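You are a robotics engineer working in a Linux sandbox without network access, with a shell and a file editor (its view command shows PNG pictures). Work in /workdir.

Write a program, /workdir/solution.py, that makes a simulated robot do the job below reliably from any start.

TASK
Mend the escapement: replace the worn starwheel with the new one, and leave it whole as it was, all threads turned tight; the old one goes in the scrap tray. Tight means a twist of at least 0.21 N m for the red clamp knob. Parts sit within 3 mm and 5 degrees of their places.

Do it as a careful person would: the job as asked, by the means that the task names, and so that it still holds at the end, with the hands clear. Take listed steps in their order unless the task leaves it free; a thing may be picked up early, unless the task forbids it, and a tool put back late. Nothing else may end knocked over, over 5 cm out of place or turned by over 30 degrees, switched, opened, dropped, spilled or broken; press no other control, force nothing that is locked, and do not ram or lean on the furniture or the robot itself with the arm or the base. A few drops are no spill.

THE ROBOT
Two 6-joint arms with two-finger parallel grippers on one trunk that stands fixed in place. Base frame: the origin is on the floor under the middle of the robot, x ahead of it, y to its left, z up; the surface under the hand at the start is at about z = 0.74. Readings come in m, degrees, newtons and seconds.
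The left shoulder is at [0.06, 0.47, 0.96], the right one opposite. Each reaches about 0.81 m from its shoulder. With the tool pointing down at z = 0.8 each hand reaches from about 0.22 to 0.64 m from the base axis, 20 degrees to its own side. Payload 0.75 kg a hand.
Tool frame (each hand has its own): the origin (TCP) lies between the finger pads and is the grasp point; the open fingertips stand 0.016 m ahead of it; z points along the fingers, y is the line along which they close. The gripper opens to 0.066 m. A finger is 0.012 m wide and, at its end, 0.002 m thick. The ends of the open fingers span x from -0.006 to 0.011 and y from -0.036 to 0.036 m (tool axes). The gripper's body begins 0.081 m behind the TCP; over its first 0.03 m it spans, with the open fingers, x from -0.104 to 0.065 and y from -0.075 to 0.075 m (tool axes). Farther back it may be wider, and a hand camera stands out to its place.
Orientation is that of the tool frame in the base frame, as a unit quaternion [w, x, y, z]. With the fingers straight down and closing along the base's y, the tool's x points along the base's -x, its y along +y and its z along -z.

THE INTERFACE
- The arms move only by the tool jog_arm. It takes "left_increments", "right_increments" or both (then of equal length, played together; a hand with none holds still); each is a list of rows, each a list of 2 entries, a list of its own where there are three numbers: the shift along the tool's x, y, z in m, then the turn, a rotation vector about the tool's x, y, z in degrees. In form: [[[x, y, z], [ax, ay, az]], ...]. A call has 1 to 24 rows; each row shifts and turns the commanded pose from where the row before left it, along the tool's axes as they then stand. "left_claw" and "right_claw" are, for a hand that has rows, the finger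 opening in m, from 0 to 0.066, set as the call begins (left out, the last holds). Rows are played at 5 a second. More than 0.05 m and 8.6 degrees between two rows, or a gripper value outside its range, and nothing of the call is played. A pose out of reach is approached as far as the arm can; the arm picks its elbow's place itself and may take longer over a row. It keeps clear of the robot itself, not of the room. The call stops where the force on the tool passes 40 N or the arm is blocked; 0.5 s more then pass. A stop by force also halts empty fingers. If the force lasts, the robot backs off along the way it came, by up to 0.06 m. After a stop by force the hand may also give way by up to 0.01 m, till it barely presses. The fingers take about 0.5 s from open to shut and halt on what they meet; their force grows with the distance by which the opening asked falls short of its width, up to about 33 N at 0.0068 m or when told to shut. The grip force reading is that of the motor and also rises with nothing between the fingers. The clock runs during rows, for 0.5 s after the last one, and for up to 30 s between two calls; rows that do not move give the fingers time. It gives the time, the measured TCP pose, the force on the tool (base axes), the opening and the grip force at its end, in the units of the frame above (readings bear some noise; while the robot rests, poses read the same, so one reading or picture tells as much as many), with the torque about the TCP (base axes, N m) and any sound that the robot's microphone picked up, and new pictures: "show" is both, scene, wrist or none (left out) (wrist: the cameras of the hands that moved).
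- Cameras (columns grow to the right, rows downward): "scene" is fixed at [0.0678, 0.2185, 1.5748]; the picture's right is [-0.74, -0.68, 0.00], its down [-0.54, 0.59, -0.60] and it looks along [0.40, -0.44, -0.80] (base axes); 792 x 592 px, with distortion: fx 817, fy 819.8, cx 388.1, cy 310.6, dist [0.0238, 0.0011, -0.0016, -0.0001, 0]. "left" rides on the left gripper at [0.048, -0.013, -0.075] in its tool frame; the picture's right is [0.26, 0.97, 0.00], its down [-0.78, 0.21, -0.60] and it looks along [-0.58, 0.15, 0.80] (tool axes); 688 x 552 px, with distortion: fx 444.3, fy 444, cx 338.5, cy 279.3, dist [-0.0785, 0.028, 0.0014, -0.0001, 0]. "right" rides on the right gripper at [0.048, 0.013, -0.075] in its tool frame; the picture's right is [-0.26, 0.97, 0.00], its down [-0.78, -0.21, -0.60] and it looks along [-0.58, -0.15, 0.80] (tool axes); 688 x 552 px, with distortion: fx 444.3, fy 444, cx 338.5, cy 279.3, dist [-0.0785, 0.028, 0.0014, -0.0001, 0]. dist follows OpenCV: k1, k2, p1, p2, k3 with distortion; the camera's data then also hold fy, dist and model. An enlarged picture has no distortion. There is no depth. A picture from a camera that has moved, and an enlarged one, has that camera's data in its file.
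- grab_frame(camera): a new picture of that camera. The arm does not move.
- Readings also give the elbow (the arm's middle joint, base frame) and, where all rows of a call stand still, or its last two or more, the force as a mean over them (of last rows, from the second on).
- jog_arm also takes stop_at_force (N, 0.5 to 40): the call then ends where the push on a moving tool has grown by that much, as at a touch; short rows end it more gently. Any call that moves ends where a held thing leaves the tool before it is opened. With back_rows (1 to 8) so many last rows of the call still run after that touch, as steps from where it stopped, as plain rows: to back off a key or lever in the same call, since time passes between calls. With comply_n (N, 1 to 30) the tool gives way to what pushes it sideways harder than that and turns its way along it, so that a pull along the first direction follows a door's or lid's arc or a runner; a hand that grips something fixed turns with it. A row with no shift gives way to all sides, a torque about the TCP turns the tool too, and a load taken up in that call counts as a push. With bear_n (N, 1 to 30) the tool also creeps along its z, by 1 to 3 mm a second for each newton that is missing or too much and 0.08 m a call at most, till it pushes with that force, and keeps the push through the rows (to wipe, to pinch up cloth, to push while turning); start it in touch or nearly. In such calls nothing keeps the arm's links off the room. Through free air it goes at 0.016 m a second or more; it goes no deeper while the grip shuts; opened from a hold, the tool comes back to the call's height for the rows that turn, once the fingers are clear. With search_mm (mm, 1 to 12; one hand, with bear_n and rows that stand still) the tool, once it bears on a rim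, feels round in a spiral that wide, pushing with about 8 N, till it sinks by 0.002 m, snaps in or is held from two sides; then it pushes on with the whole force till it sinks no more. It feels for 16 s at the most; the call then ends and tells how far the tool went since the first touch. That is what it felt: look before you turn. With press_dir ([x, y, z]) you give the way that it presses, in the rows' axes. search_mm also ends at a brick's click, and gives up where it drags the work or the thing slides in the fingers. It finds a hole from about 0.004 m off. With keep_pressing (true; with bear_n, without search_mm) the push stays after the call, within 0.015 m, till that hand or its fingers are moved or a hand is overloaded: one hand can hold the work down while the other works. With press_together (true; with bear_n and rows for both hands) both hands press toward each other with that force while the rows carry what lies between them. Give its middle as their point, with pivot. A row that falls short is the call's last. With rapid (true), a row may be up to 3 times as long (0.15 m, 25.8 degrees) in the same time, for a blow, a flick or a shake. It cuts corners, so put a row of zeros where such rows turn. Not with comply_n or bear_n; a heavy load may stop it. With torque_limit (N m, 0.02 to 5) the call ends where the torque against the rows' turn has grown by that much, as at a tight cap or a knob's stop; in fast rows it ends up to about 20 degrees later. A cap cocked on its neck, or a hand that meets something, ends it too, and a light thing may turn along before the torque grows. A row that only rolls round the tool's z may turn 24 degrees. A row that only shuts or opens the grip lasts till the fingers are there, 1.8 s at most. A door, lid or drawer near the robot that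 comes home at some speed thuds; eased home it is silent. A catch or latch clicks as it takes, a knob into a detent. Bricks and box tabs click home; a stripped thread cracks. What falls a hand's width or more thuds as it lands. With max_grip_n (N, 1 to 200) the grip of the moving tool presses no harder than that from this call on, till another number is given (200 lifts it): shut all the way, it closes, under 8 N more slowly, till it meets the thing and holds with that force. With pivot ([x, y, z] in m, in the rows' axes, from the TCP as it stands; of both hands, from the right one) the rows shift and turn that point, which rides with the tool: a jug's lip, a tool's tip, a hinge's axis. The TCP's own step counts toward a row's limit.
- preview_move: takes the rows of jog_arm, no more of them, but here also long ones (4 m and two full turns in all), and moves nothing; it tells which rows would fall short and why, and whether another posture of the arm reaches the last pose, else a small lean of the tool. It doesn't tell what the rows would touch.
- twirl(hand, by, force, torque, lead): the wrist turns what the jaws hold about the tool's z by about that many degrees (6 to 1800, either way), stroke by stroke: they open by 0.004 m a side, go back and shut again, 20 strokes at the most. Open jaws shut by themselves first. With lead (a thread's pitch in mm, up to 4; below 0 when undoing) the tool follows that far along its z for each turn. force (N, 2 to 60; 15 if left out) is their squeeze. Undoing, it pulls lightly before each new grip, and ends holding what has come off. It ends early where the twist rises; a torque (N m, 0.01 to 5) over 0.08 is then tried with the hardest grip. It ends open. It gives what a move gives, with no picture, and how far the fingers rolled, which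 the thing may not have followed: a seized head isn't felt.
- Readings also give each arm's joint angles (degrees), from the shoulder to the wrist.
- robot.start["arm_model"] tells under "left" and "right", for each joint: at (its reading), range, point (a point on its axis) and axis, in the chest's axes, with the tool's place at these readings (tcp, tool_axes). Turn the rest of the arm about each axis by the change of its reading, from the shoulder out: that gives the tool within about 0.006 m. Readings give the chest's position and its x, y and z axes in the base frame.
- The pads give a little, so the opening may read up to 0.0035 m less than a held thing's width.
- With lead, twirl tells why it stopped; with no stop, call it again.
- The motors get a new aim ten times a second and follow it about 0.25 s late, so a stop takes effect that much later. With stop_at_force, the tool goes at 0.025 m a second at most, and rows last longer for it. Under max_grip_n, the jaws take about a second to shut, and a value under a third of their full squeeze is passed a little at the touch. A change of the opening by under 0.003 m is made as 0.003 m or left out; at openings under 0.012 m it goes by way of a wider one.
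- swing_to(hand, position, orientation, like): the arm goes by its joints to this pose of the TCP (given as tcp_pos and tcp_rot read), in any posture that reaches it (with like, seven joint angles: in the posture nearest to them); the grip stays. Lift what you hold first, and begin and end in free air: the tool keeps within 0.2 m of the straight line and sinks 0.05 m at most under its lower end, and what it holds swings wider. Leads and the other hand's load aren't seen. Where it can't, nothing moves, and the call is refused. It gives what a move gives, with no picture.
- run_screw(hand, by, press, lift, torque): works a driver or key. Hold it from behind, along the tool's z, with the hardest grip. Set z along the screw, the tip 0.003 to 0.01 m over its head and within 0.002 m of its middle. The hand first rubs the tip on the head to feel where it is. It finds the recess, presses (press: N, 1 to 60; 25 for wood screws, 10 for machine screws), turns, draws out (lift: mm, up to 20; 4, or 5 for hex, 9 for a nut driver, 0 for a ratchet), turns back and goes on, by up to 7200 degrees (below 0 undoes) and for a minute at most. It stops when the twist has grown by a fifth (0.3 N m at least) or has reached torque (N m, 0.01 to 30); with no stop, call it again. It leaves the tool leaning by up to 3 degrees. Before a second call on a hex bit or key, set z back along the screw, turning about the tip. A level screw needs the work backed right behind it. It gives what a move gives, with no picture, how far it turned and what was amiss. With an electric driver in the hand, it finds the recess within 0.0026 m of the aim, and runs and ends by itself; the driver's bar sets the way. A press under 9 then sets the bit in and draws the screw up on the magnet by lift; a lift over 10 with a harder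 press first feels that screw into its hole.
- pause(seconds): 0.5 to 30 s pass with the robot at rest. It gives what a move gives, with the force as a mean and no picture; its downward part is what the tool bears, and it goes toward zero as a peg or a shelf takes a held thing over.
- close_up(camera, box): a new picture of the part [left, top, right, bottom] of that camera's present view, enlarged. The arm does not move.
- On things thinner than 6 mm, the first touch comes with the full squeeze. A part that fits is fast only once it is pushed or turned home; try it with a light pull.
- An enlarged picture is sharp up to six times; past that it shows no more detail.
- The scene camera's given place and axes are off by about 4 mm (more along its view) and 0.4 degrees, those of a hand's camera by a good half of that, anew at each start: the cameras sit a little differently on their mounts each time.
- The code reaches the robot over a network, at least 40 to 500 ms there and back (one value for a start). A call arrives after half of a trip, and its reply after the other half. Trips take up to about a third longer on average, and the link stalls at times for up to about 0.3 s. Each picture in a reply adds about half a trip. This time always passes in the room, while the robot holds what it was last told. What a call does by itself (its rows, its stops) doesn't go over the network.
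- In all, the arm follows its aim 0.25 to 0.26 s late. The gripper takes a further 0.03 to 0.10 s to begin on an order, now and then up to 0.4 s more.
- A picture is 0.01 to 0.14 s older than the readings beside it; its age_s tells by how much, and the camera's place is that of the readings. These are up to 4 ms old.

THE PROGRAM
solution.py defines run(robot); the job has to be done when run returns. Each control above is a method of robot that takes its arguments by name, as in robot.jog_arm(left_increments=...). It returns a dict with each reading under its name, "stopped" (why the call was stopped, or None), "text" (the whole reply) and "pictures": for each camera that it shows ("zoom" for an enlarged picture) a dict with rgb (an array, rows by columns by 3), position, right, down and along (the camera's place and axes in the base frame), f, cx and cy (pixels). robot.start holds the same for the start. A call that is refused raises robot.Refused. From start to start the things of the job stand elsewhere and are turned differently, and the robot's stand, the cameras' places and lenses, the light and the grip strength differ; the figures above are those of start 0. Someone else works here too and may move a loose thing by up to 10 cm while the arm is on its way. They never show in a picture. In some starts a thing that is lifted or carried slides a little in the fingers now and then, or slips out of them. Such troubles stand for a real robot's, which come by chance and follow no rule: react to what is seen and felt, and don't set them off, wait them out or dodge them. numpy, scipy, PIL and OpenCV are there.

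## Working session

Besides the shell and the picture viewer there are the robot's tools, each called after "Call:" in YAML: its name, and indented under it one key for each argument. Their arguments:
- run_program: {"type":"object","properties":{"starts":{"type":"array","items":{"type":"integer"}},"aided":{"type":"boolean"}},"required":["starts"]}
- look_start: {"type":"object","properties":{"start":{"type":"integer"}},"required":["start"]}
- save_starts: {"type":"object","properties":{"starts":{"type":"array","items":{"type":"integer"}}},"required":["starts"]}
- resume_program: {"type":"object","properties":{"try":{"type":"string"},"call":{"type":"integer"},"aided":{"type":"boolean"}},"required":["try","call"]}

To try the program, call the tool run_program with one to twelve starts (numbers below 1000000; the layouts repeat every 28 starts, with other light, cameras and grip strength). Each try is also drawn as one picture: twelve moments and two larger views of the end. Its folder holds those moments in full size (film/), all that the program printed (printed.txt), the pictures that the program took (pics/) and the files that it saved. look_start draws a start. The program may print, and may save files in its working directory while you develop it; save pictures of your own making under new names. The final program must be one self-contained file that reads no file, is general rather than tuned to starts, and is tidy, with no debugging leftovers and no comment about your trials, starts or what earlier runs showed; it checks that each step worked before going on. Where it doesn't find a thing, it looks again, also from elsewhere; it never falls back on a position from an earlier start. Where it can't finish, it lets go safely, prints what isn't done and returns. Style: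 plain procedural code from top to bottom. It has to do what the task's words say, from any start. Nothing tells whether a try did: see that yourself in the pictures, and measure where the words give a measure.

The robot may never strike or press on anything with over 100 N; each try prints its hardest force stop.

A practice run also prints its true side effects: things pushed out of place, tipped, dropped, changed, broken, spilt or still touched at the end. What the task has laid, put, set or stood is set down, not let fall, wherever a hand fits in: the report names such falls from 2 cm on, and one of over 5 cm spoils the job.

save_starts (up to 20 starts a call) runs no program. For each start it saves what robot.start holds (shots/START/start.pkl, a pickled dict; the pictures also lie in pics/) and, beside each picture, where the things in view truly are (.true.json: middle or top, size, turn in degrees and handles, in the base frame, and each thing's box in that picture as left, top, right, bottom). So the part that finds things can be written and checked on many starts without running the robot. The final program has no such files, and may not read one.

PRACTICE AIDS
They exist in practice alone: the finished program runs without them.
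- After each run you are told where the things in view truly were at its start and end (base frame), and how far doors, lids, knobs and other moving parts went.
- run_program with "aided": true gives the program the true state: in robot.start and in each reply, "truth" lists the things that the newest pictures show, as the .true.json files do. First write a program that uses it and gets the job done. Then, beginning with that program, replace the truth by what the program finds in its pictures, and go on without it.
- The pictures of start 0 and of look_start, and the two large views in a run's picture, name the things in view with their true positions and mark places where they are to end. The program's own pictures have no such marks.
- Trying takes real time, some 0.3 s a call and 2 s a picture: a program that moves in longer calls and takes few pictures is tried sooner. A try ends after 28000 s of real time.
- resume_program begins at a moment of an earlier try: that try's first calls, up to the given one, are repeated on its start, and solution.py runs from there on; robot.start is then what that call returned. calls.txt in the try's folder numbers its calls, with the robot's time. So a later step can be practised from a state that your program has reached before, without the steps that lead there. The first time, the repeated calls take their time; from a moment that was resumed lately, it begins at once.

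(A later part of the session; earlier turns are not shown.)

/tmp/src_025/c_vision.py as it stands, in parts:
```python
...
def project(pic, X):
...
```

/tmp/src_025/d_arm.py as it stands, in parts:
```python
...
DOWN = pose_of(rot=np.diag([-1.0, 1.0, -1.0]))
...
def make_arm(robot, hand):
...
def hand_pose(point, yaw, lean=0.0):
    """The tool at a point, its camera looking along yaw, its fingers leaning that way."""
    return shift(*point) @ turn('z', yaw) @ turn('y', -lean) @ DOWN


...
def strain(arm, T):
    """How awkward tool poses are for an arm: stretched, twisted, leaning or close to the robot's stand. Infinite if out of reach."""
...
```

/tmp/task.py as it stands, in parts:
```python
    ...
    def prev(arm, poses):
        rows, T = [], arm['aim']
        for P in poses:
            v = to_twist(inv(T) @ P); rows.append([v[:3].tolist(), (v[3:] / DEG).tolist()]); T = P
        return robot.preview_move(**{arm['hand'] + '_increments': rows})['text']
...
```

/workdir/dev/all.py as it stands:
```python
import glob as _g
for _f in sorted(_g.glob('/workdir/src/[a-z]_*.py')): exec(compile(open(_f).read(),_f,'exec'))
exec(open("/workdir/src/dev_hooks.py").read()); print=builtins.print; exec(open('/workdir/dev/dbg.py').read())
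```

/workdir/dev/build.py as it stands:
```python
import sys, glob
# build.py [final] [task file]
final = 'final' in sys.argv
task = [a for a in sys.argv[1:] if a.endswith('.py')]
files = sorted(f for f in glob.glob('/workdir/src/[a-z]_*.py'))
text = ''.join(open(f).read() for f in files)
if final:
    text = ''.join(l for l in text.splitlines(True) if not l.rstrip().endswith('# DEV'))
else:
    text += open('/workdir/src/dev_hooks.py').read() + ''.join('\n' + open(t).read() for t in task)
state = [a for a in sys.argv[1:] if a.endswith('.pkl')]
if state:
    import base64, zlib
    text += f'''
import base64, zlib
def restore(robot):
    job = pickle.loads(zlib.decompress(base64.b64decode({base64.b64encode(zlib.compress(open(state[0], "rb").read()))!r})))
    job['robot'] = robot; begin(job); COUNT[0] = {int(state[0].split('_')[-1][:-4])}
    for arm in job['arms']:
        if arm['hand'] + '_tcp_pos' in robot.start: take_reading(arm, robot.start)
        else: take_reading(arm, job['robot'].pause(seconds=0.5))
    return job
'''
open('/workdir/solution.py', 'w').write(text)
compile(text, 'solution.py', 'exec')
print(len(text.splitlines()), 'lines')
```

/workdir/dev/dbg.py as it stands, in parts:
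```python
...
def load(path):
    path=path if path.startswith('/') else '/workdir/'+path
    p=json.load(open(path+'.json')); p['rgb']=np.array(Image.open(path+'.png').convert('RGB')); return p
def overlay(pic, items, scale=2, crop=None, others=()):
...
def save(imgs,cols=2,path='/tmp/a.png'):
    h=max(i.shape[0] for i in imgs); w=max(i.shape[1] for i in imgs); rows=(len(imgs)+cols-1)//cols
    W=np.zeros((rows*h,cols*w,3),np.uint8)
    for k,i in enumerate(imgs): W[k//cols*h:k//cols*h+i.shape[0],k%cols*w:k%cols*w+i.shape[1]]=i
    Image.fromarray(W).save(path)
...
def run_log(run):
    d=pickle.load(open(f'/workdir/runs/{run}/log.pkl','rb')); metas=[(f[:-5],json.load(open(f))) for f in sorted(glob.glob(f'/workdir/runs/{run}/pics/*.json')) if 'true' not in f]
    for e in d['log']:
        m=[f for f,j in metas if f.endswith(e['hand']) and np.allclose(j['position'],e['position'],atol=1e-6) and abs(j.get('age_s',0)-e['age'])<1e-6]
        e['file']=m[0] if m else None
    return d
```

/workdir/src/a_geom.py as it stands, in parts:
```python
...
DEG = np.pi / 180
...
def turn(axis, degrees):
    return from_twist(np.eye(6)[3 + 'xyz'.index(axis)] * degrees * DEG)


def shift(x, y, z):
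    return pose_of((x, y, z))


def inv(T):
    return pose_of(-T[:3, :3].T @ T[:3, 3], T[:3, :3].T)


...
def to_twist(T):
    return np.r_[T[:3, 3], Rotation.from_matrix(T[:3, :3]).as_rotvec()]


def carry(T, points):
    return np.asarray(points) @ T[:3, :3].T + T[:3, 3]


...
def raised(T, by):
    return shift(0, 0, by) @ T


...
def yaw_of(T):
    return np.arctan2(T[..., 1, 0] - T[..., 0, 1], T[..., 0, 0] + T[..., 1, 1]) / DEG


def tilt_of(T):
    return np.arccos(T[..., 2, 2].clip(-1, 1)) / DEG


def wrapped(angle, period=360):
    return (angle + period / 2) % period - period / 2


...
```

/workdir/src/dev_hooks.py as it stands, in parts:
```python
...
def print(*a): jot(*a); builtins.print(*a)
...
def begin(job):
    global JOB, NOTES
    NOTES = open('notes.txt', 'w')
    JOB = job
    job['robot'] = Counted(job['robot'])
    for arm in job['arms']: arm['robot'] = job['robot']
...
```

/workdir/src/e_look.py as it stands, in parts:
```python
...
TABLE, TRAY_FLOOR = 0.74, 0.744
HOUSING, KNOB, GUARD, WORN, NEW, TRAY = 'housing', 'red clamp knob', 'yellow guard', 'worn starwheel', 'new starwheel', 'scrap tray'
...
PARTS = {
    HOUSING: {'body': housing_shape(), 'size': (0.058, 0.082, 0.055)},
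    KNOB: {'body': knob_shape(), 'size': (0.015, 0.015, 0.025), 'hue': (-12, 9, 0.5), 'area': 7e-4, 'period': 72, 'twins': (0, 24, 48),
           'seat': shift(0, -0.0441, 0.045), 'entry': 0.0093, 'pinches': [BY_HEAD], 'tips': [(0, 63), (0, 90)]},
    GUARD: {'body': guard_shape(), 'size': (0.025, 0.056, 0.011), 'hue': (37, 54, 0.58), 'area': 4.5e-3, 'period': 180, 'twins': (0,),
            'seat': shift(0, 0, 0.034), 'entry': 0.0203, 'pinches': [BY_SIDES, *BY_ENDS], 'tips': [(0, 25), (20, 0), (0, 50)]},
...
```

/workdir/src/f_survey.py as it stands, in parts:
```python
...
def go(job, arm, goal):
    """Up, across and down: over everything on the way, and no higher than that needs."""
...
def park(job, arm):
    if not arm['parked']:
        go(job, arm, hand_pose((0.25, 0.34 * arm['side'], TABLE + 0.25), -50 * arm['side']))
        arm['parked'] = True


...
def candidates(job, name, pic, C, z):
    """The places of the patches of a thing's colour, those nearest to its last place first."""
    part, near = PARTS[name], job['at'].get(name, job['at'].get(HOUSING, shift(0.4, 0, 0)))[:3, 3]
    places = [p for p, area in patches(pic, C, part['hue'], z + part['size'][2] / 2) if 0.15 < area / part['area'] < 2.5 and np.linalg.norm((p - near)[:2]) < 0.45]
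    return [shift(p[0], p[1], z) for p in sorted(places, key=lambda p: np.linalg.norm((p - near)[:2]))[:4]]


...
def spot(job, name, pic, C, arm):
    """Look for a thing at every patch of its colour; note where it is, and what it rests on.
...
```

Call:
run_program:
  starts: [75,76,77,78,82,83,84]
  aided: true

```text
start 75: the program ran to its end; ended at 627 s after 383 calls; force stops 0; side effects: none; picture: runs/027_start75/film.png
truly, at the start (base frame, m): new starwheel middle [0.375, 0.105, 0.755], turned 65.0 degrees; yellow guard middle [0.44, -0.03, 0.779], turned -90.0 degrees; red clamp knob middle [0.44, -0.074, 0.797], turned -90.0 degrees; worn starwheel middle [0.44, -0.03, 0.781], turned -90.0 degrees; scrap top [0.468, -0.224, 0.744], turned -66.0 degrees; scrap tray middle [0.468, -0.224, 0.754], turned -66.0 degrees; blue gripper unit middle [0.529, -0.515, 0.765], turned 98.0 degrees
truly, at the end (base frame, m): new starwheel middle [0.44, -0.03, 0.781], turned 0.0 degrees; yellow guard middle [0.441, -0.03, 0.779], turned -90.0 degrees; red clamp knob middle [0.24, 0.078, 0.754], turned -78.0 degrees; worn starwheel middle [0.47, -0.222, 0.759], turned -111.0 degrees; scrap top [0.468, -0.224, 0.744], turned -66.0 degrees; scrap tray middle [0.468, -0.224, 0.754], turned -66.0 degrees; blue gripper unit middle [0.529, -0.515, 0.765], turned 98.0 degrees
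Trying again: test drop of the yellow guard.
Trying again: test drop of the yellow guard.
Trying again: test drop of the yellow guard.
Trying again: test drop of the yellow guard.
Trying again: the red clamp knob is not where it was.
Stopped: no way within reach was found for the red clamp knob.
Not done: the red clamp knob is not tight on the housing.

start 76: the program ran to its end; ended at 1004 s after 484 calls; force stops 0; side effects: none; picture: runs/027_start76/film.png
truly, at the start (base frame, m): new starwheel middle [0.478, 0.131, 0.755], turned -14.0 degrees; yellow guard middle [0.44, -0.03, 0.779], turned -90.0 degrees; red clamp knob middle [0.44, -0.074, 0.797], turned -90.0 degrees; worn starwheel middle [0.44, -0.03, 0.781], turned -90.0 degrees; scrap top [0.429, -0.25, 0.744], turned -94.0 degrees; scrap tray middle [0.429, -0.25, 0.754], turned -94.0 degrees; leaflet middle [0.758, -0.047, 0.873], turned -106.0 degrees; blue gripper unit middle [0.529, -0.515, 0.765], turned 98.0 degrees
truly, at the end (base frame, m): new starwheel middle [0.44, -0.03, 0.781], turned 0.0 degrees; yellow guard middle [0.44, -0.03, 0.779], turned -90.0 degrees; red clamp knob middle [0.44, -0.074, 0.797], turned -141.0 degrees; worn starwheel middle [0.434, -0.248, 0.759], turned -109.0 degrees; scrap top [0.43, -0.249, 0.744], turned -94.0 degrees; scrap tray middle [0.43, -0.249, 0.754], turned -94.0 degrees; blue gripper unit middle [0.529, -0.515, 0.765], turned 98.0 degrees
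Trying again: test drop of the yellow guard.
Trying again: test drop of the yellow guard.
Trying again: test drop of the yellow guard.
Trying again: test drop of the yellow guard.
The red clamp knob was turned tight with 0.42 N m.
The escapement is mended.

start 77: the program ran to its end; ended at 753 s after 466 calls; force stops 0; side effects: none; picture: runs/027_start77/film.png
truly, at the start (base frame, m): new starwheel middle [0.268, 0.122, 0.755], turned -83.0 degrees; yellow guard middle [0.44, 0.02, 0.779], turned -90.0 degrees; red clamp knob middle [0.44, -0.024, 0.797], turned -90.0 degrees; worn starwheel middle [0.44, 0.02, 0.781], turned -90.0 degrees; scrap top [0.416, -0.206, 0.744], turned -50.0 degrees; scrap tray middle [0.416, -0.206, 0.754], turned -50.0 degrees
truly, at the end (base frame, m): new starwheel middle [0.44, 0.02, 0.781], turned -90.0 degrees; yellow guard middle [0.44, 0.02, 0.779], turned -90.0 degrees; red clamp knob middle [0.44, -0.024, 0.797], turned -65.0 degrees; worn starwheel middle [0.416, -0.205, 0.759], turned -110.0 degrees; scrap top [0.416, -0.206, 0.744], turned -50.0 degrees; scrap tray middle [0.416, -0.206, 0.754], turned -50.0 degrees; blue gripper unit middle [0.529, -0.465, 0.765], turned 98.0 degrees
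Trying again: test drop of the yellow guard.
Trying again: something slipped out of the left hand.
Trying again: test drop of the yellow guard.
Trying again: test drop of the yellow guard.
Trying again: the yellow guard is not where it was.
The red clamp knob was turned tight with 0.41 N m.
The escapement is mended.

start 78: the program ran to its end; ended at 848 s after 450 calls; force stops 0; side effects: none; picture: runs/027_start78/film.png
truly, at the start (base frame, m): new starwheel middle [0.301, 0.142, 0.755], turned -74.0 degrees; yellow guard middle [0.44, -0.03, 0.779], turned -90.0 degrees; red clamp knob middle [0.44, -0.074, 0.797], turned -90.0 degrees; worn starwheel middle [0.44, -0.03, 0.781], turned -90.0 degrees; scrap top [0.517, -0.247, 0.744], turned -99.0 degrees; scrap tray middle [0.517, -0.247, 0.754], turned -99.0 degrees; blue gripper unit middle [0.529, -0.515, 0.765], turned 98.0 degrees
truly, at the end (base frame, m): new starwheel middle [0.44, -0.03, 0.781], turned -90.0 degrees; yellow guard middle [0.44, -0.03, 0.779], turned -90.0 degrees; red clamp knob middle [0.44, -0.074, 0.797], turned -64.0 degrees; worn starwheel middle [0.517, -0.247, 0.759], turned -113.0 degrees; scrap top [0.517, -0.247, 0.744], turned -99.0 degrees; scrap tray middle [0.517, -0.247, 0.754], turned -99.0 degrees; blue gripper unit middle [0.529, -0.515, 0.765], turned 98.0 degrees
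Trying again: test drop of the yellow guard.
Trying again: test drop of the yellow guard.
Trying again: something slipped out of the right hand.
Trying again: test drop of the yellow guard.
Trying again: test drop of the yellow guard.
The red clamp knob was turned tight with 0.39 N m.
The escapement is mended.

start 82: the program ran to its end; ended at 777 s after 429 calls; force stops 0; side effects: none; picture: runs/027_start82/film.png
truly, at the start (base frame, m): new starwheel middle [0.357, 0.146, 0.755], turned 87.0 degrees; yellow guard middle [0.34, -0.03, 0.779], turned -90.0 degrees; red clamp knob middle [0.34, -0.074, 0.797], turned -90.0 degrees; worn starwheel middle [0.34, -0.03, 0.781], turned -90.0 degrees; scrap top [0.37, -0.219, 0.744], turned -77.0 degrees; scrap tray middle [0.37, -0.219, 0.754], turned -77.0 degrees; leaflet middle [0.627, -0.178, 0.873], turned -82.0 degrees; blue gripper unit middle [0.429, -0.515, 0.765], turned 98.0 degrees; black star knob middle [0.52, -0.515, 0.75], turned -90.0 degrees
truly, at the end (base frame, m): new starwheel middle [0.34, -0.03, 0.781], turned 0.0 degrees; yellow guard middle [0.34, -0.03, 0.779], turned -90.0 degrees; red clamp knob middle [0.34, -0.074, 0.797], turned -56.0 degrees; worn starwheel middle [0.369, -0.219, 0.759], turned -106.0 degrees; scrap top [0.37, -0.218, 0.744], turned -77.0 degrees; scrap tray middle [0.37, -0.218, 0.754], turned -77.0 degrees; blue gripper unit middle [0.429, -0.515, 0.765], turned 98.0 degrees; black star knob middle [0.52, -0.515, 0.75], turned -90.0 degrees; leaflet middle [0.627, -0.178, 0.873], turned -82.0 degrees
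Trying again: test drop of the yellow guard.
Trying again: test drop of the yellow guard.
Trying again: the new starwheel is not where it was.
Trying again: test drop of the yellow guard.
Trying again: test drop of the yellow guard.
The red clamp knob was turned tight with 0.38 N m.
The escapement is mended.

start 83: the program ran to its end; ended at 1078 s after 571 calls; force stops 0; side effects: none; picture: runs/027_start83/film.png
truly, at the start (base frame, m): new starwheel middle [0.551, 0.061, 0.755], turned 156.0 degrees; yellow guard middle [0.44, -0.03, 0.779], turned -90.0 degrees; red clamp knob middle [0.44, -0.074, 0.797], turned -90.0 degrees; worn starwheel middle [0.44, -0.03, 0.781], turned -90.0 degrees; scrap top [0.5, -0.207, 0.744], turned -61.0 degrees; scrap tray middle [0.5, -0.207, 0.754], turned -61.0 degrees; blue gripper unit middle [0.529, -0.515, 0.765], turned 98.0 degrees; black star knob middle [0.62, -0.515, 0.75], turned -90.0 degrees
truly, at the end (base frame, m): new starwheel middle [0.44, -0.03, 0.781], turned 180.0 degrees; yellow guard middle [0.44, -0.03, 0.78], turned -90.0 degrees; red clamp knob middle [0.286, -0.033, 0.754], turned -86.0 degrees; worn starwheel middle [0.501, -0.205, 0.759], turned -106.0 degrees; scrap top [0.5, -0.207, 0.744], turned -61.0 degrees; scrap tray middle [0.5, -0.207, 0.754], turned -61.0 degrees; blue gripper unit middle [0.529, -0.515, 0.765], turned 98.0 degrees; blue gripper unit middle [0.531, -0.616, 0.765], turned -82.0 degrees
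Trying again: test drop of the yellow guard.
Trying again: something slipped out of the right hand.
Trying again: test drop of the yellow guard.
Trying again: test drop of the yellow guard.
Trying again: test drop of the yellow guard.
Trying again: the fingers did not get round the yellow guard.
Trying again: the red clamp knob is not where it was.
Trying again: the right hand met something on its way.
Trying again: the right hand met something on its way.
Trying again: the right hand met something on its way.
Trying again: the left hand met something on its way.
Trying again: the right hand met something on its way.
Trying again: the right hand met something on its way.
Trying again: the right hand met something on its way.
Trying again: the right hand met something on its way.
Trying again: the left hand met something on its way.
Trying again: the left hand met something on its way.
Trying again: the right hand met something on its way.
Stopped: the red clamp knob could not be put on the housing.
Not done: the red clamp knob is not tight on the housing.

start 84: the program ran to its end; ended at 632 s after 377 calls; force stops 0; side effects: none; picture: runs/027_start84/film.png
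truly, at the start (base frame, m): new starwheel middle [0.46, 0.106, 0.755], turned -98.0 degrees; yellow guard middle [0.44, -0.03, 0.779], turned -90.0 degrees; red clamp knob middle [0.44, -0.074, 0.797], turned -90.0 degrees; worn starwheel middle [0.44, -0.03, 0.781], turned -90.0 degrees; scrap top [0.462, -0.225, 0.744], turned -118.0 degrees; scrap tray middle [0.462, -0.225, 0.754], turned -118.0 degrees
truly, at the end (base frame, m): new starwheel middle [0.44, -0.03, 0.781], turned -90.0 degrees; yellow guard middle [0.44, -0.03, 0.779], turned -90.0 degrees; red clamp knob middle [0.25, -0.033, 0.754], turned 131.0 degrees; worn starwheel middle [0.463, -0.223, 0.759], turned -104.0 degrees; scrap top [0.462, -0.225, 0.744], turned -118.0 degrees; scrap tray middle [0.462, -0.225, 0.754], turned -118.0 degrees; blue gripper unit middle [0.529, -0.515, 0.765], turned 98.0 degrees
Trying again: test drop of the yellow guard.
Trying again: test drop of the yellow guard.
Trying again: test drop of the yellow guard.
Trying again: test drop of the yellow guard.
Trying again: the red clamp knob is not where it was.
Stopped: no way within reach was found for the red clamp knob.
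Not done: the red clamp knob is not tight on the housing.
```

```bash
cd /workdir && for s in 75 83 84; do echo "#### $s"; grep -nE "^(=====|PLAN|DROP|Trying|Stopped|   !!)|spot red" runs/027_start$s/notes.txt | cut -c1-190 | tail -42; done
```

```text
#### 75
206:===== new starwheel held call 188 housing:446,-43,740,0 scrap:476,-237,740,114 red:321,-9,740,15 yellow:334,-63,740,4 worn:477,-235,744,-21
227:===== new starwheel in call 207 housing:446,-43,740,0 scrap:476,-237,740,114 red:321,-9,740,15 yellow:334,-63,740,4 worn:477,-235,744,-21
230:===== new starwheel on the housing call 209 housing:446,-43,740,0 scrap:476,-237,740,114 red:321,-9,740,15 yellow:334,-63,740,4 worn:477,-235,744,-21 new:447,-43,766,-0
232:   spot red clamp knob (0, 0) [748.95 -19.21 736.85   0.38  -0.18   3.33] 0.394 52
235:PLAN yellow guard on the housing right 93.613 0 0 1.2 [446.14 -43.18 774.     0.     0.     0.17]
255:===== yellow guard held call 226 housing:446,-43,740,0 scrap:476,-237,740,114 red:321,-9,740,15 worn:477,-235,744,-21 new:447,-43,766,-0
256:DROP yellow guard 0.398 [376.3  -59.72 805.68  -0.56   0.53   2.68]
257:Trying again: test drop of the yellow guard.
258:===== setback call 230 housing:446,-43,740,0 scrap:476,-237,740,114 red:321,-9,740,15 worn:477,-235,744,-21 new:447,-43,766,-0
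266:===== recovered call 240 housing:446,-43,740,0 scrap:476,-237,740,114 red:321,-9,740,15 worn:477,-235,744,-21 new:447,-43,766,-0 yellow:348,-68,740,17
268:   spot red clamp knob (0, 0) [748.95 -19.18 736.88   0.4   -0.21   3.08] 0.394 52
273:PLAN yellow guard on the housing right 107.149 0 0 1.7 [446.14 -43.18 774.     0.     0.     0.17]
292:===== yellow guard held call 255 housing:446,-43,740,0 scrap:476,-237,740,114 red:321,-9,740,15 worn:477,-235,744,-21 new:447,-43,766,-0
293:DROP yellow guard 0.625 [409.24 -52.07 805.51  -0.28   0.36   7.13]
294:Trying again: test drop of the yellow guard.
295:===== setback call 259 housing:446,-43,740,0 scrap:476,-237,740,114 red:321,-9,740,15 worn:477,-235,744,-21 new:447,-43,766,-0
307:===== recovered call 268 housing:446,-43,740,0 scrap:476,-237,740,114 red:321,-9,740,15 worn:477,-235,744,-21 new:447,-43,766,-0 yellow:389,-63,759,-0
309:   spot red clamp knob (0, 0) [749.01 -19.19 736.88   0.38  -0.2    3.06] 0.394 52
310:PLAN yellow guard on the table right -0.35 0 -0.037 13.3 [ 320.   -130.    740.      0.      0.      0.17]
331:===== yellow guard held call 285 housing:446,-43,740,0 scrap:476,-237,740,114 red:321,-9,740,15 worn:477,-235,744,-21 new:447,-43,766,-0
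332:DROP yellow guard 0.349 [364.24 -86.67 824.38  -0.52 -28.52   1.76]
333:Trying again: test drop of the yellow guard.
334:===== setback call 289 housing:446,-43,740,0 scrap:476,-237,740,114 red:321,-9,740,15 worn:477,-235,744,-21 new:447,-43,766,-0
349:===== recovered call 304 housing:446,-43,740,0 scrap:476,-237,740,114 red:321,-9,740,15 worn:477,-235,744,-21 new:447,-43,766,-0 yellow:377,-80,746,5
351:   spot red clamp knob (0, 0) [749.03 -19.29 736.66   0.34  -0.14   3.39] 0.394 52
352:PLAN yellow guard on the table right 5.073 0 -0.037 8.8 [ 320.   -130.    740.      0.      0.      0.17]
373:===== yellow guard held call 321 housing:446,-43,740,0 scrap:476,-237,740,114 red:321,-9,740,15 worn:477,-235,744,-21 new:447,-43,766,-0
380:===== yellow guard on the table call 330 housing:446,-43,740,0 scrap:476,-237,740,114 red:321,-9,740,15 worn:477,-235,744,-21 new:447,-43,766,-0 yellow:320,-130,740,-0
382:   spot red clamp knob (0, 0) [749.02 -19.29 736.69   0.36  -0.15   3.13] 0.394 52
386:PLAN yellow guard on the housing right 89.964 0 0 1.2 [446.14 -43.18 774.     0.     0.     0.17]
405:===== yellow guard held call 346 housing:446,-43,740,0 scrap:476,-237,740,114 red:321,-9,740,15 worn:477,-235,744,-21 new:447,-43,766,-0
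427:===== yellow guard in call 365 housing:446,-43,740,0 scrap:476,-237,740,114 red:321,-9,740,15 worn:477,-235,744,-21 new:447,-43,766,-0
430:===== yellow guard on the housing call 367 housing:446,-43,740,0 scrap:476,-237,740,114 red:321,-9,740,15 worn:477,-235,744,-21 new:447,-43,766,-0 yellow:447,-43,774,0
432:   spot red clamp knob (0, 0) [749.09 -19.42 736.82   0.37  -0.19   3.26] 0.394 52
433:PLAN red clamp knob on the housing right 60.0 0 0 0.1 [446.27 -87.28 785.     0.     0.     0.17]
437:Trying again: the red clamp knob is not where it was.
438:===== setback call 373 housing:446,-43,740,0 scrap:476,-237,740,114 red:321,-9,740,15 worn:477,-235,744,-21 new:447,-43,766,-0 yellow:447,-43,774,0
445:   spot red clamp knob (0, 0) [246.21  60.59 740.85   2.72   0.78  15.32] 0.647 22
446:   spot red clamp knob (0, 63) [234.73  76.8  749.81  36.03  63.09 -34.09] 0.667 16
447:   spot red clamp knob (0, 90) [ 256.69   67.26  752.47  104.76   -5.99 -108.03] 0.697 53
448:===== recovered call 381 housing:446,-43,740,0 scrap:476,-237,740,114 red:257,67,752,4 worn:477,-235,744,-21 new:447,-43,766,-0 yellow:447,-43,774,0
450:Stopped: no way within reach was found for the red clamp knob.
#### 83
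671:===== setback call 520 housing:437,-29,740,-0 scrap:496,-206,740,118 red:293,-30,752,78 worn:496,-204,744,-16 new:438,-29,766,90 yellow:438,-29,774,-0
678:   spot red clamp knob (0, 0) [280.05 -30.72 731.51  13.4    5.85  32.11] 0.236 30
679:   spot red clamp knob (0, 63) [275.64 -26.99 735.29  36.44  34.26 -15.42] 0.318 42
680:   spot red clamp knob (0, 90) [ 296.02  -30.11  753.66  106.15  -28.61 -106.1 ] 0.59 82
683:   spot red clamp knob (0, 0) [280.67 -30.8  741.35   2.65  -6.99  22.72] 0.282 31
684:   spot red clamp knob (0, 63) [279.4  -42.99 742.21 -39.12  58.97  71.74] 0.338 45
685:   spot red clamp knob (0, 90) [ 295.63  -30.89  752.06   99.25  -33.97 -105.49] 0.687 90
686:===== recovered call 530 housing:437,-29,740,-0 scrap:496,-206,740,118 red:296,-31,752,79 worn:496,-204,744,-16 new:438,-29,766,90 yellow:438,-29,774,-0
688:PLAN red clamp knob on the table left 0.0 -35 0 31.2 [260.    70.   740.     0.     0.    -0.49]
689:   !! 980.2 left None ["left hand out of reach, approached as far as the arm can: row 1 (row 1: the arm would meet the robot's body; short by 0.012 m and 0.0 degrees)"]
690:Trying again: the left hand met something on its way.
691:===== setback call 534 housing:437,-29,740,-0 scrap:496,-206,740,118 red:296,-31,752,79 worn:496,-204,744,-16 new:438,-29,766,90 yellow:438,-29,774,-0
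698:   spot red clamp knob (0, 0) [280.18 -30.78 732.39  14.46  16.97   7.66] 0.279 36
699:   spot red clamp knob (0, 63) [275.74 -26.66 736.38  36.95  34.18 -15.73] 0.318 42
700:   spot red clamp knob (0, 90) [ 296.09  -30.    754.41  107.45  -27.76 -106.19] 0.576 80
703:   spot red clamp knob (0, 0) [280.05 -34.31 738.94  -4.72   2.03  19.79] 0.233 28
704:   spot red clamp knob (0, 63) [279.02 -42.92 741.46 -36.97  61.23  72.89] 0.346 46
705:   spot red clamp knob (0, 90) [282.19 -42.8  736.89 -29.86 101.99  59.13] 0.442 41
708:   spot red clamp knob (0, 0) [282.68 -34.64 733.77 -15.    -2.37  62.25] 0.291 34
709:   spot red clamp knob (0, 63) [ 291.05  -32.44  751.26   87.46  -31.49 -129.01] 0.4 56
710:   spot red clamp knob (0, 90) [ 294.23  -30.51  755.71  111.36   -0.8  -134.17] 0.528 65
713:   spot red clamp knob (0, 0) [280.06 -31.31 729.59  14.02  17.51   6.92] 0.328 42
714:   spot red clamp knob (0, 63) [275.22 -25.03 737.66  40.07  36.08 -17.92] 0.346 46
715:   spot red clamp knob (0, 90) [ 296.11  -30.21  753.64  107.33  -26.62 -107.93] 0.6 84
718:   spot red clamp knob (0, 0) [284.18 -30.4  728.74 -11.2    3.63  41.94] 0.269 32
719:   spot red clamp knob (0, 63) [278.91 -34.21 731.23 -17.07  52.27  82.23] 0.371 49
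720:   spot red clamp knob (0, 90) [ 297.7   -29.58  752.82  107.51  -38.95 -100.2 ] 0.518 72
723:   spot red clamp knob (0, 0) [273.31 -27.9  724.57  -3.33  11.17  12.13] 0.364 44
724:   spot red clamp knob (0, 63) [ 290.17  -26.2   746.71   86.23  -17.67 -111.33] 0.568 79
725:   spot red clamp knob (0, 90) [ 293.05  -29.01  750.86   98.11  -31.46 -108.29] 0.607 73
732:   spot red clamp knob (0, 0) [282.09 -33.   736.3  -11.33  -3.03  -8.78] 0.29 36
733:   spot red clamp knob (0, 63) [279.09 -34.26 729.28 -16.79  53.38  81.7 ] 0.364 48
734:   spot red clamp knob (0, 90) [ 297.43  -30.61  754.24  108.54  -37.9  -101.51] 0.518 72
737:   spot red clamp knob (0, 0) [274.08 -28.53 724.67  -1.57  10.31  12.24] 0.342 40
738:   spot red clamp knob (0, 63) [ 291.27  -27.88  749.52   86.97  -19.76 -109.25] 0.554 77
739:   spot red clamp knob (0, 90) [ 293.49  -29.77  751.81  100.05  -29.81 -108.05] 0.614 76
740:===== recovered call 564 housing:437,-29,740,-0 scrap:496,-206,740,118 red:293,-30,752,77 worn:496,-204,744,-16 new:438,-29,766,90 yellow:438,-29,774,-0
742:PLAN red clamp knob on the table right 180.0 45 0 33.0 [310.   -30.   740.     0.     0.    -0.49]
743:   !! 1071.1 right None ["right hand out of reach, approached as far as the arm can: row 1 (row 1: the arm would meet the robot's body; short by 0.006 m and 0.0 degrees)"]
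744:Trying again: the right hand met something on its way.
745:===== setback call 568 housing:437,-29,740,-0 scrap:496,-206,740,118 red:293,-30,752,77 worn:496,-204,744,-16 new:438,-29,766,90 yellow:438,-29,774,-0
746:Stopped: the red clamp knob could not be put on the housing.
#### 84
285:===== recovered call 244 housing:445,-40,740,-0 scrap:465,-235,740,61 red:321,-39,740,16 worn:468,-233,744,-14 new:446,-40,766,90 yellow:378,-133,745,28
287:   spot red clamp knob (0, 0) [321.52 -39.55 737.42  -0.14  -0.07  15.54] 0.908 119
288:   spot red clamp knob (0, 0) [739.39 -48.83 735.77  -0.51   0.37  -0.96] 0.507 68
289:PLAN yellow guard on the housing right 118.273 0 0 7.7 [445.08 -40.06 774.     0.     0.    -0.13]
309:===== yellow guard held call 260 housing:445,-40,740,-0 scrap:465,-235,740,61 red:321,-39,740,16 worn:468,-233,744,-14 new:446,-40,766,90
310:DROP yellow guard 0.796 [430.77 -62.67 812.03   0.12  -1.91   5.84]
311:Trying again: test drop of the yellow guard.
312:===== setback call 264 housing:445,-40,740,-0 scrap:465,-235,740,61 red:321,-39,740,16 worn:468,-233,744,-14 new:446,-40,766,90
321:===== recovered call 274 housing:445,-40,740,-0 scrap:465,-235,740,61 red:321,-39,740,16 worn:468,-233,744,-14 new:446,-40,766,90 yellow:383,-51,764,45
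323:   spot red clamp knob (0, 0) [319.33 -39.9  737.47  -0.23   0.03  15.28] 0.908 119
324:   spot red clamp knob (0, 0) [739.53 -49.05 735.71  -0.51   0.37  -0.54] 0.53 71
325:PLAN yellow guard on the housing right 134.71 0 0 5.8 [445.08 -40.06 774.     0.     0.    -0.13]
345:===== yellow guard held call 290 housing:445,-40,740,-0 scrap:465,-235,740,61 red:321,-39,740,16 worn:468,-233,744,-14 new:446,-40,766,90
346:DROP yellow guard 0.615 [420.95 -47.01 827.85  -4.36  -9.01  17.3 ]
347:Trying again: test drop of the yellow guard.
348:===== setback call 294 housing:445,-40,740,-0 scrap:465,-235,740,61 red:321,-39,740,16 worn:468,-233,744,-14 new:446,-40,766,90
364:===== recovered call 312 housing:445,-40,740,-0 scrap:465,-235,740,61 red:321,-39,740,16 worn:468,-233,744,-14 new:446,-40,766,90 yellow:338,-56,738,8
366:   spot red clamp knob (0, 0) [251.42 -41.62 737.77   0.42   0.15   7.91] 0.3 39
367:   spot red clamp knob (0, 0) [739.31 -48.89 735.85  -0.5    0.32  -0.92] 0.5 67
368:PLAN yellow guard on the housing right 98.422 0 0 11.9 [445.08 -40.06 774.     0.     0.    -0.13]
389:===== yellow guard held call 329 housing:445,-40,740,-0 scrap:465,-235,740,61 red:321,-39,740,16 worn:468,-233,744,-14 new:446,-40,766,90
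412:===== yellow guard in call 349 housing:445,-40,740,-0 scrap:465,-235,740,61 red:321,-39,740,16 worn:468,-233,744,-14 new:446,-40,766,90
415:===== yellow guard on the housing call 351 housing:445,-40,740,-0 scrap:465,-235,740,61 red:321,-39,740,16 worn:468,-233,744,-14 new:446,-40,766,90 yellow:446,-40,774,-0
417:   spot red clamp knob (0, 0) [254.03 -41.49 738.66   0.14   0.16  40.22] 0.308 40
418:   spot red clamp knob (0, 0) [739.38 -48.94 735.79  -0.53   0.35  -0.73] 0.489 66
419:PLAN red clamp knob on the housing right 60.0 0 0 0.0 [444.98 -84.16 785.     0.     0.    -0.13]
423:Trying again: the red clamp knob is not where it was.
424:===== setback call 357 housing:445,-40,740,-0 scrap:465,-235,740,61 red:321,-39,740,16 worn:468,-233,744,-14 new:446,-40,766,90 yellow:446,-40,774,-0
431:   spot red clamp knob (0, 0) [254.94 -42.68 738.42  -0.11  -8.63  22.71] 0.287 25
432:   spot red clamp knob (0, 63) [261.16 -29.74 740.42  89.79  -6.23 -71.47] 0.864 57
433:   spot red clamp knob (0, 90) [261.31 -29.7  740.67  90.65  -7.06 -70.69] 0.841 58
438:   spot red clamp knob (0, 0) [249.59 -39.64 743.77   4.     0.64  18.48] 0.52 13
439:   spot red clamp knob (0, 63) [ 261.69  -35.05  747.43   87.99   44.15 -117.4 ] 0.78 32
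440:   spot red clamp knob (0, 90) [263.3  -34.14 744.78 103.25  17.82 -88.18] 0.909 41
443:   spot red clamp knob (0, 0) [253.41 -33.37 711.34  -0.73  -4.75  38.58] 0.287 33
444:   spot red clamp knob (0, 63) [253.1  -49.36 729.39 -50.98  43.01  83.51] 0.336 45
445:   spot red clamp knob (0, 90) [262.73 -30.13 746.18  95.92 -11.67 -63.37] 0.541 72
448:   spot red clamp knob (0, 0) [252.13 -43.17 738.61   0.31  -6.85  71.28] 0.229 25
449:   spot red clamp knob (0, 63) [239.26 -40.01 745.82  10.89  63.05 -32.49] 0.346 45
450:   spot red clamp knob (0, 90) [263.58 -33.96 757.31  99.02 -12.98 -63.39] 0.658 59
451:===== recovered call 375 housing:445,-40,740,-0 scrap:465,-235,740,61 red:264,-34,757,-12 worn:468,-233,744,-14 new:446,-40,766,90 yellow:446,-40,774,-0
453:Stopped: no way within reach was found for the red clamp knob.
```

```bash
cd /workdir && python dev/ends.py 027_start75 027_start83 027_start84; cat dev/ends.py dev/show.py dev/dbg.py
```

```text
import sys,glob
from PIL import Image
ims=[]
for r in sys.argv[1:]:
    im=Image.open(f'/workdir/runs/{r}/film.png'); ims.append(im.crop((50,600,590,1000)))
W=Image.new('RGB',(540*3,400*((len(ims)+2)//3)))
for k,i in enumerate(ims): W.paste(i,(k%3*540,k//3*400))
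W.save('/tmp/a.png')
import sys
exec(open('/workdir/dev/all.py').read())
run=sys.argv[1]; ts=[float(t) for t in sys.argv[2].split(',')]; sc=float(sys.argv[3]) if len(sys.argv)>3 else .75
d=run_log(run); ims=[]
for t in ts:
    es=[e for e in d['log'] if abs(e['time']-t)<.06]
    pic=load(es[0]['file']); items=[]
    for e in es:
        n=e['name'].replace('held ','')
        if n==HOUSING:
            job={'at':e['at']}; fast=[m for m,T in e['at'].items() if m in (GUARD,WORN,NEW) and np.linalg.norm((T-seat_of(job,m))[:3,3])<.003]
            items.append((whole_shape(job,[m for m in fast if m not in [x['name'] for x in es]]),e['seen']['pose']))
        else: items.append((PARTS[n]['body'],e['seen']['pose']))
    ims.append(overlay(pic,items,1,others=[(fingers_shape(es[0]['gap']),inv(es[0]['mount']),.001)]))
save([cv2.resize(i,None,fx=sc,fy=sc,interpolation=cv2.INTER_AREA) for i in ims],min(len(ims),int(1600/688/sc)))
import json, pickle
from PIL import Image
def load(path):
    path=path if path.startswith('/') else '/workdir/'+path
    p=json.load(open(path+'.json')); p['rgb']=np.array(Image.open(path+'.png').convert('RGB')); return p
def overlay(pic, items, scale=2, crop=None, others=()):
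    img=cv2.resize(pic['rgb'],None,fx=scale,fy=scale,interpolation=cv2.INTER_CUBIC)
    for body,T in items:
        oth=[(b,t,0.0) for b,t in items if b is not body]+list(others)
        k,uv,n,tone,sure=seen_edges(pic,body,T,oth,True)
        if not len(k): continue
        off,st=find_steps(pic,uv,n,tone,2)
        for (u,v),o,s in zip(uv,off,st):
            c=(0,255,0) if abs(o)<1 and s>5 else (255,0,255)
            cv2.circle(img,(int(round(((u+.5)*scale-.5)*16)),int(round(((v+.5)*scale-.5)*16))),16,c,-1,cv2.LINE_AA,4)
    if crop: img=img[int(crop[1]*scale):int(crop[3]*scale),int(crop[0]*scale):int(crop[2]*scale)]
    return img
def save(imgs,cols=2,path='/tmp/a.png'):
    h=max(i.shape[0] for i in imgs); w=max(i.shape[1] for i in imgs); rows=(len(imgs)+cols-1)//cols
    W=np.zeros((rows*h,cols*w,3),np.uint8)
    for k,i in enumerate(imgs): W[k//cols*h:k//cols*h+i.shape[0],k%cols*w:k%cols*w+i.shape[1]]=i
    Image.fromarray(W).save(path)
def tw(T):
    v=to_twist(T); return np.round(np.r_[v[:3]*1000,np.degrees(v[3:])],2)
np.set_printoptions(precision=2,suppress=True,linewidth=200)
import glob
def run_log(run):
    d=pickle.load(open(f'/workdir/runs/{run}/log.pkl','rb')); metas=[(f[:-5],json.load(open(f))) for f in sorted(glob.glob(f'/workdir/runs/{run}/pics/*.json')) if 'true' not in f]
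    for e in d['log']:
        m=[f for f,j in metas if f.endswith(e['hand']) and np.allclose(j['position'],e['position'],atol=1e-6) and abs(j.get('age_s',0)-e['age'])<1e-6]
        e['file']=m[0] if m else None
    return d
```

View /tmp/a.png

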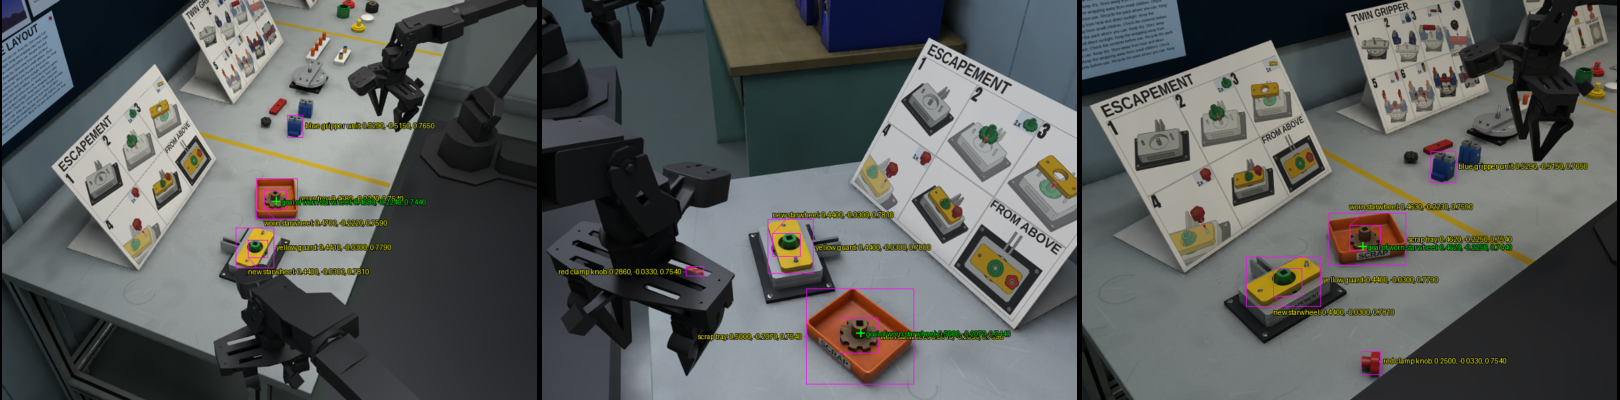

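```bash
cd /workdir && cat > /tmp/k.py <<'EOF'
exec(open('/workdir/dev/all.py').read())
note=lambda *a:None
ims=[]
for run,n in (('027_start83',4),('027_start84',2)):
    d=run_log(run); es=[e for e in d['log'] if e['name']==HOUSING and e['file'] and e['load'] is None][-12:]
    st=d['state']; k=0
    for e in es[::-1]:
        pic=load(e['file']); C=e['camera']; job={'at':dict(st['at']),'place':dict(st['place']),'arms':st['arms']}
        arm={'gap':e['gap'],'mount':e['mount'],'load':None}
        c=candidates(job,KNOB,pic,C,TABLE)
        if not c: continue
        ok=spot(job,KNOB,pic,C,arm); T=inv(C)@job['at'][KNOB]
        u,v=project(pic,carry(T,[[0,0,.012]]))[0]
        if not(80<u<600 and 80<v<470): continue
        print(run,e['time'],ok,tilt_of(job['at'][KNOB]),job['at'][KNOB][:3,3])
        ims.append(overlay(pic,[(PARTS[KNOB]['body'],T)],3,(u-80,v-80,u+80,v+80))); k+=1
        if k==n: break
save(ims,3)
EOF
python /tmp/k.py
```

```text
027_start83 1047.7 True 84.4637641172574 [ 0.29 -0.03  0.75]
027_start83 1042.0 False 84.36931467167025 [ 0.29 -0.03  0.75]
027_start83 1028.0 False 84.36931467167025 [ 0.29 -0.03  0.75]
027_start83 1022.6 False 84.36931467167025 [ 0.29 -0.03  0.75]
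```

View /tmp/a.png

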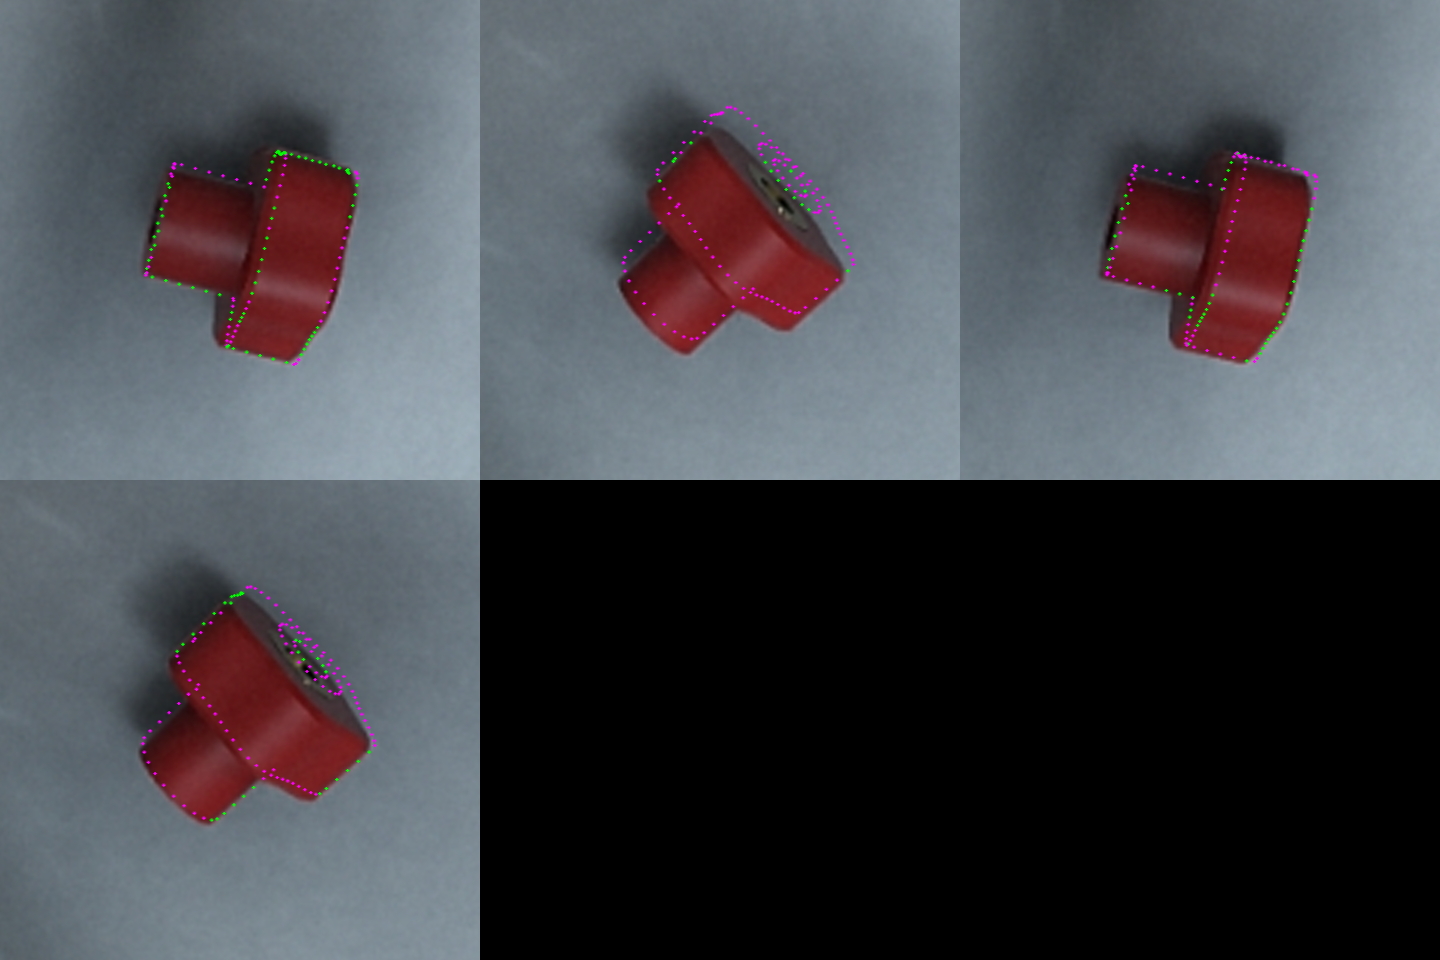

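```bash
cd /workdir && cat > dev/t_prev.py <<'EOF'
def run(robot):
    job = {'robot': robot, 'arms': [make_arm(robot, hand) for hand in ('left', 'right')], 'at': {}, 'tried': [], 'tight': True, 'place': {}}
    begin(job)
    for arm in job['arms']: park(job, arm)
    arm = job['arms'][1]
    go(job, arm, hand_pose((0.38, -0.15, 0.90), 30))
    rng = np.random.default_rng(0); out = []
    while len(out) < 500:
        p = (rng.uniform(0.24, 0.42), rng.uniform(-0.3, 0.08), 0.755)
        d, tilt = rng.uniform(0, 360), rng.uniform(15, 50)
        T = shift(*p) @ turn('z', d) @ turn('y', tilt) @ turn('z', -d) @ hand_pose((0, 0, 0), d + 180 * rng.integers(2))
        c = strain(arm, T)
        if c == np.inf: continue
        rows, A = [], arm['aim']
        for B in (raised(T, 0.12), T):
            v = to_twist(inv(A) @ B); rows.append([v[:3].tolist(), (v[3:] / DEG).tolist()]); A = B
        r = robot.preview_move(right_increments=rows)
        out.append((T, float(c), r['text']))
    pickle.dump(out, open('prev.pkl', 'wb'))
    builtins.print(out[0][2][:600])
EOF
python dev/build.py dev/t_prev.py
```

```text
1485 lines
```

Call:
run_program:
  starts: [0]
  aided: true

```text
start 0: the program ran to its end; ended at 173 s after 505 calls; force stops 0; side effects: none; picture: runs/028_start0/film.png
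truly, at the start (base frame, m): new starwheel middle [0.46, 0.106, 0.755], turned -98.0 degrees; yellow guard middle [0.44, -0.03, 0.779], turned -90.0 degrees; red clamp knob middle [0.44, -0.074, 0.797], turned -90.0 degrees; worn starwheel middle [0.44, -0.03, 0.781], turned -90.0 degrees; scrap top [0.462, -0.225, 0.744], turned -118.0 degrees; scrap tray middle [0.462, -0.225, 0.754], turned -118.0 degrees; blue gripper unit middle [0.529, -0.515, 0.765], turned 98.0 degrees; black star knob middle [0.62, -0.515, 0.75], turned -90.0 degrees; leaflet middle [0.744, -0.121, 0.873], turned -76.0 degrees; blue gripper unit middle [0.531, -0.615, 0.765], turned -82.0 degrees; red clamp bar middle [0.62, -0.61, 0.746], turned -95.0 degrees
truly, at the end (base frame, m): new starwheel middle [0.46, 0.106, 0.755], turned -98.0 degrees; yellow guard middle [0.44, -0.03, 0.779], turned -90.0 degrees; red clamp knob middle [0.44, -0.074, 0.797], turned -90.0 degrees; worn starwheel middle [0.44, -0.03, 0.781], turned -90.0 degrees; scrap top [0.462, -0.225, 0.744], turned -118.0 degrees; scrap tray middle [0.462, -0.225, 0.754], turned -118.0 degrees; leaflet middle [0.744, -0.121, 0.873], turned -76.0 degrees
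every row is in reach
```

```bash
cd /workdir && cat > /tmp/p.py <<'EOF'
exec(open('/workdir/dev/all.py').read())
import re,collections
o=pickle.load(open('runs/028_start0/prev.pkl','rb'))
print(collections.Counter(re.sub(r'[\d.]+','#',t)[:130] for _,_,t in o).most_common(8))
rows=[]
for T,c,t in o:
    bad='every row' not in t
    wrist=T[:3,3]-0.2*T[:3,2]
    rows.append((('body' in t)*2+bad*('body' not in t),c,*T[:3,3][:2],*T[:3,2][:2],tilt_of(T@DOWN),T[0,0],*wrist[:2], wrapped(yaw_of(T@DOWN)-np.degrees(np.arctan2(T[1,3]+.47,T[0,3]-.06)))))
R=np.array(rows)
import matplotlib; matplotlib.use('Agg'); import matplotlib.pyplot as plt
f,a=plt.subplots(1,3,figsize=(15,5))
col=np.array(['g','b','r'])[R[:,0].astype(int)]
a[0].scatter(R[:,2],R[:,4],c=col,s=12); a[0].set_xlabel('x'); a[0].set_ylabel('z.x')
a[1].scatter(R[:,8],R[:,9],c=col,s=12); a[1].set_xlabel('wrist x'); a[1].set_ylabel('wrist y')
a[2].scatter(R[:,10],R[:,6],c=col,s=12); a[2].set_xlabel('twist'); a[2].set_ylabel('tilt')
plt.tight_layout(); plt.savefig('/tmp/a.png',dpi=90)
EOF
python /tmp/p.py
```

```text
[('every row is in reach', 440), ("right hand would fall short: row # (row #: the arm would meet the robot's body; short by # m and # degrees; no clear posture reach", 28), ('right hand would fall short: row # (row #: joint # at its end (# is at the shoulder); short by # m and # degrees; no clear posture', 9), ("right hand would fall short: row #, # (row #: the arm can't take that pose from this posture; short by # m and # degrees; another ", 7), ('right hand would fall short: row #, # (row #: joint # at its end (# is at the shoulder); short by # m and # degrees; no clear post', 7), ('right hand would fall short: row # (row #: joint # at its end (# is at the shoulder); short by # m and # degrees; another posture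 ', 3), ("right hand would fall short: row # (row #: the arm would meet the robot's body; short by # m and # degrees; another posture of the", 2), ('right hand would fall short: row #, # (row #: joint # at its end (# is at the shoulder); short by # m and # degrees; another postu', 1)]Traceback (most recent call last):
  File "/tmp/p.py", line 11, in <module>
    import matplotlib; matplotlib.use('Agg'); import matplotlib.pyplot as plt
    ^^^^^^^^^^^^^^^^^
ModuleNotFoundError: No module named 'matplotlib'
```

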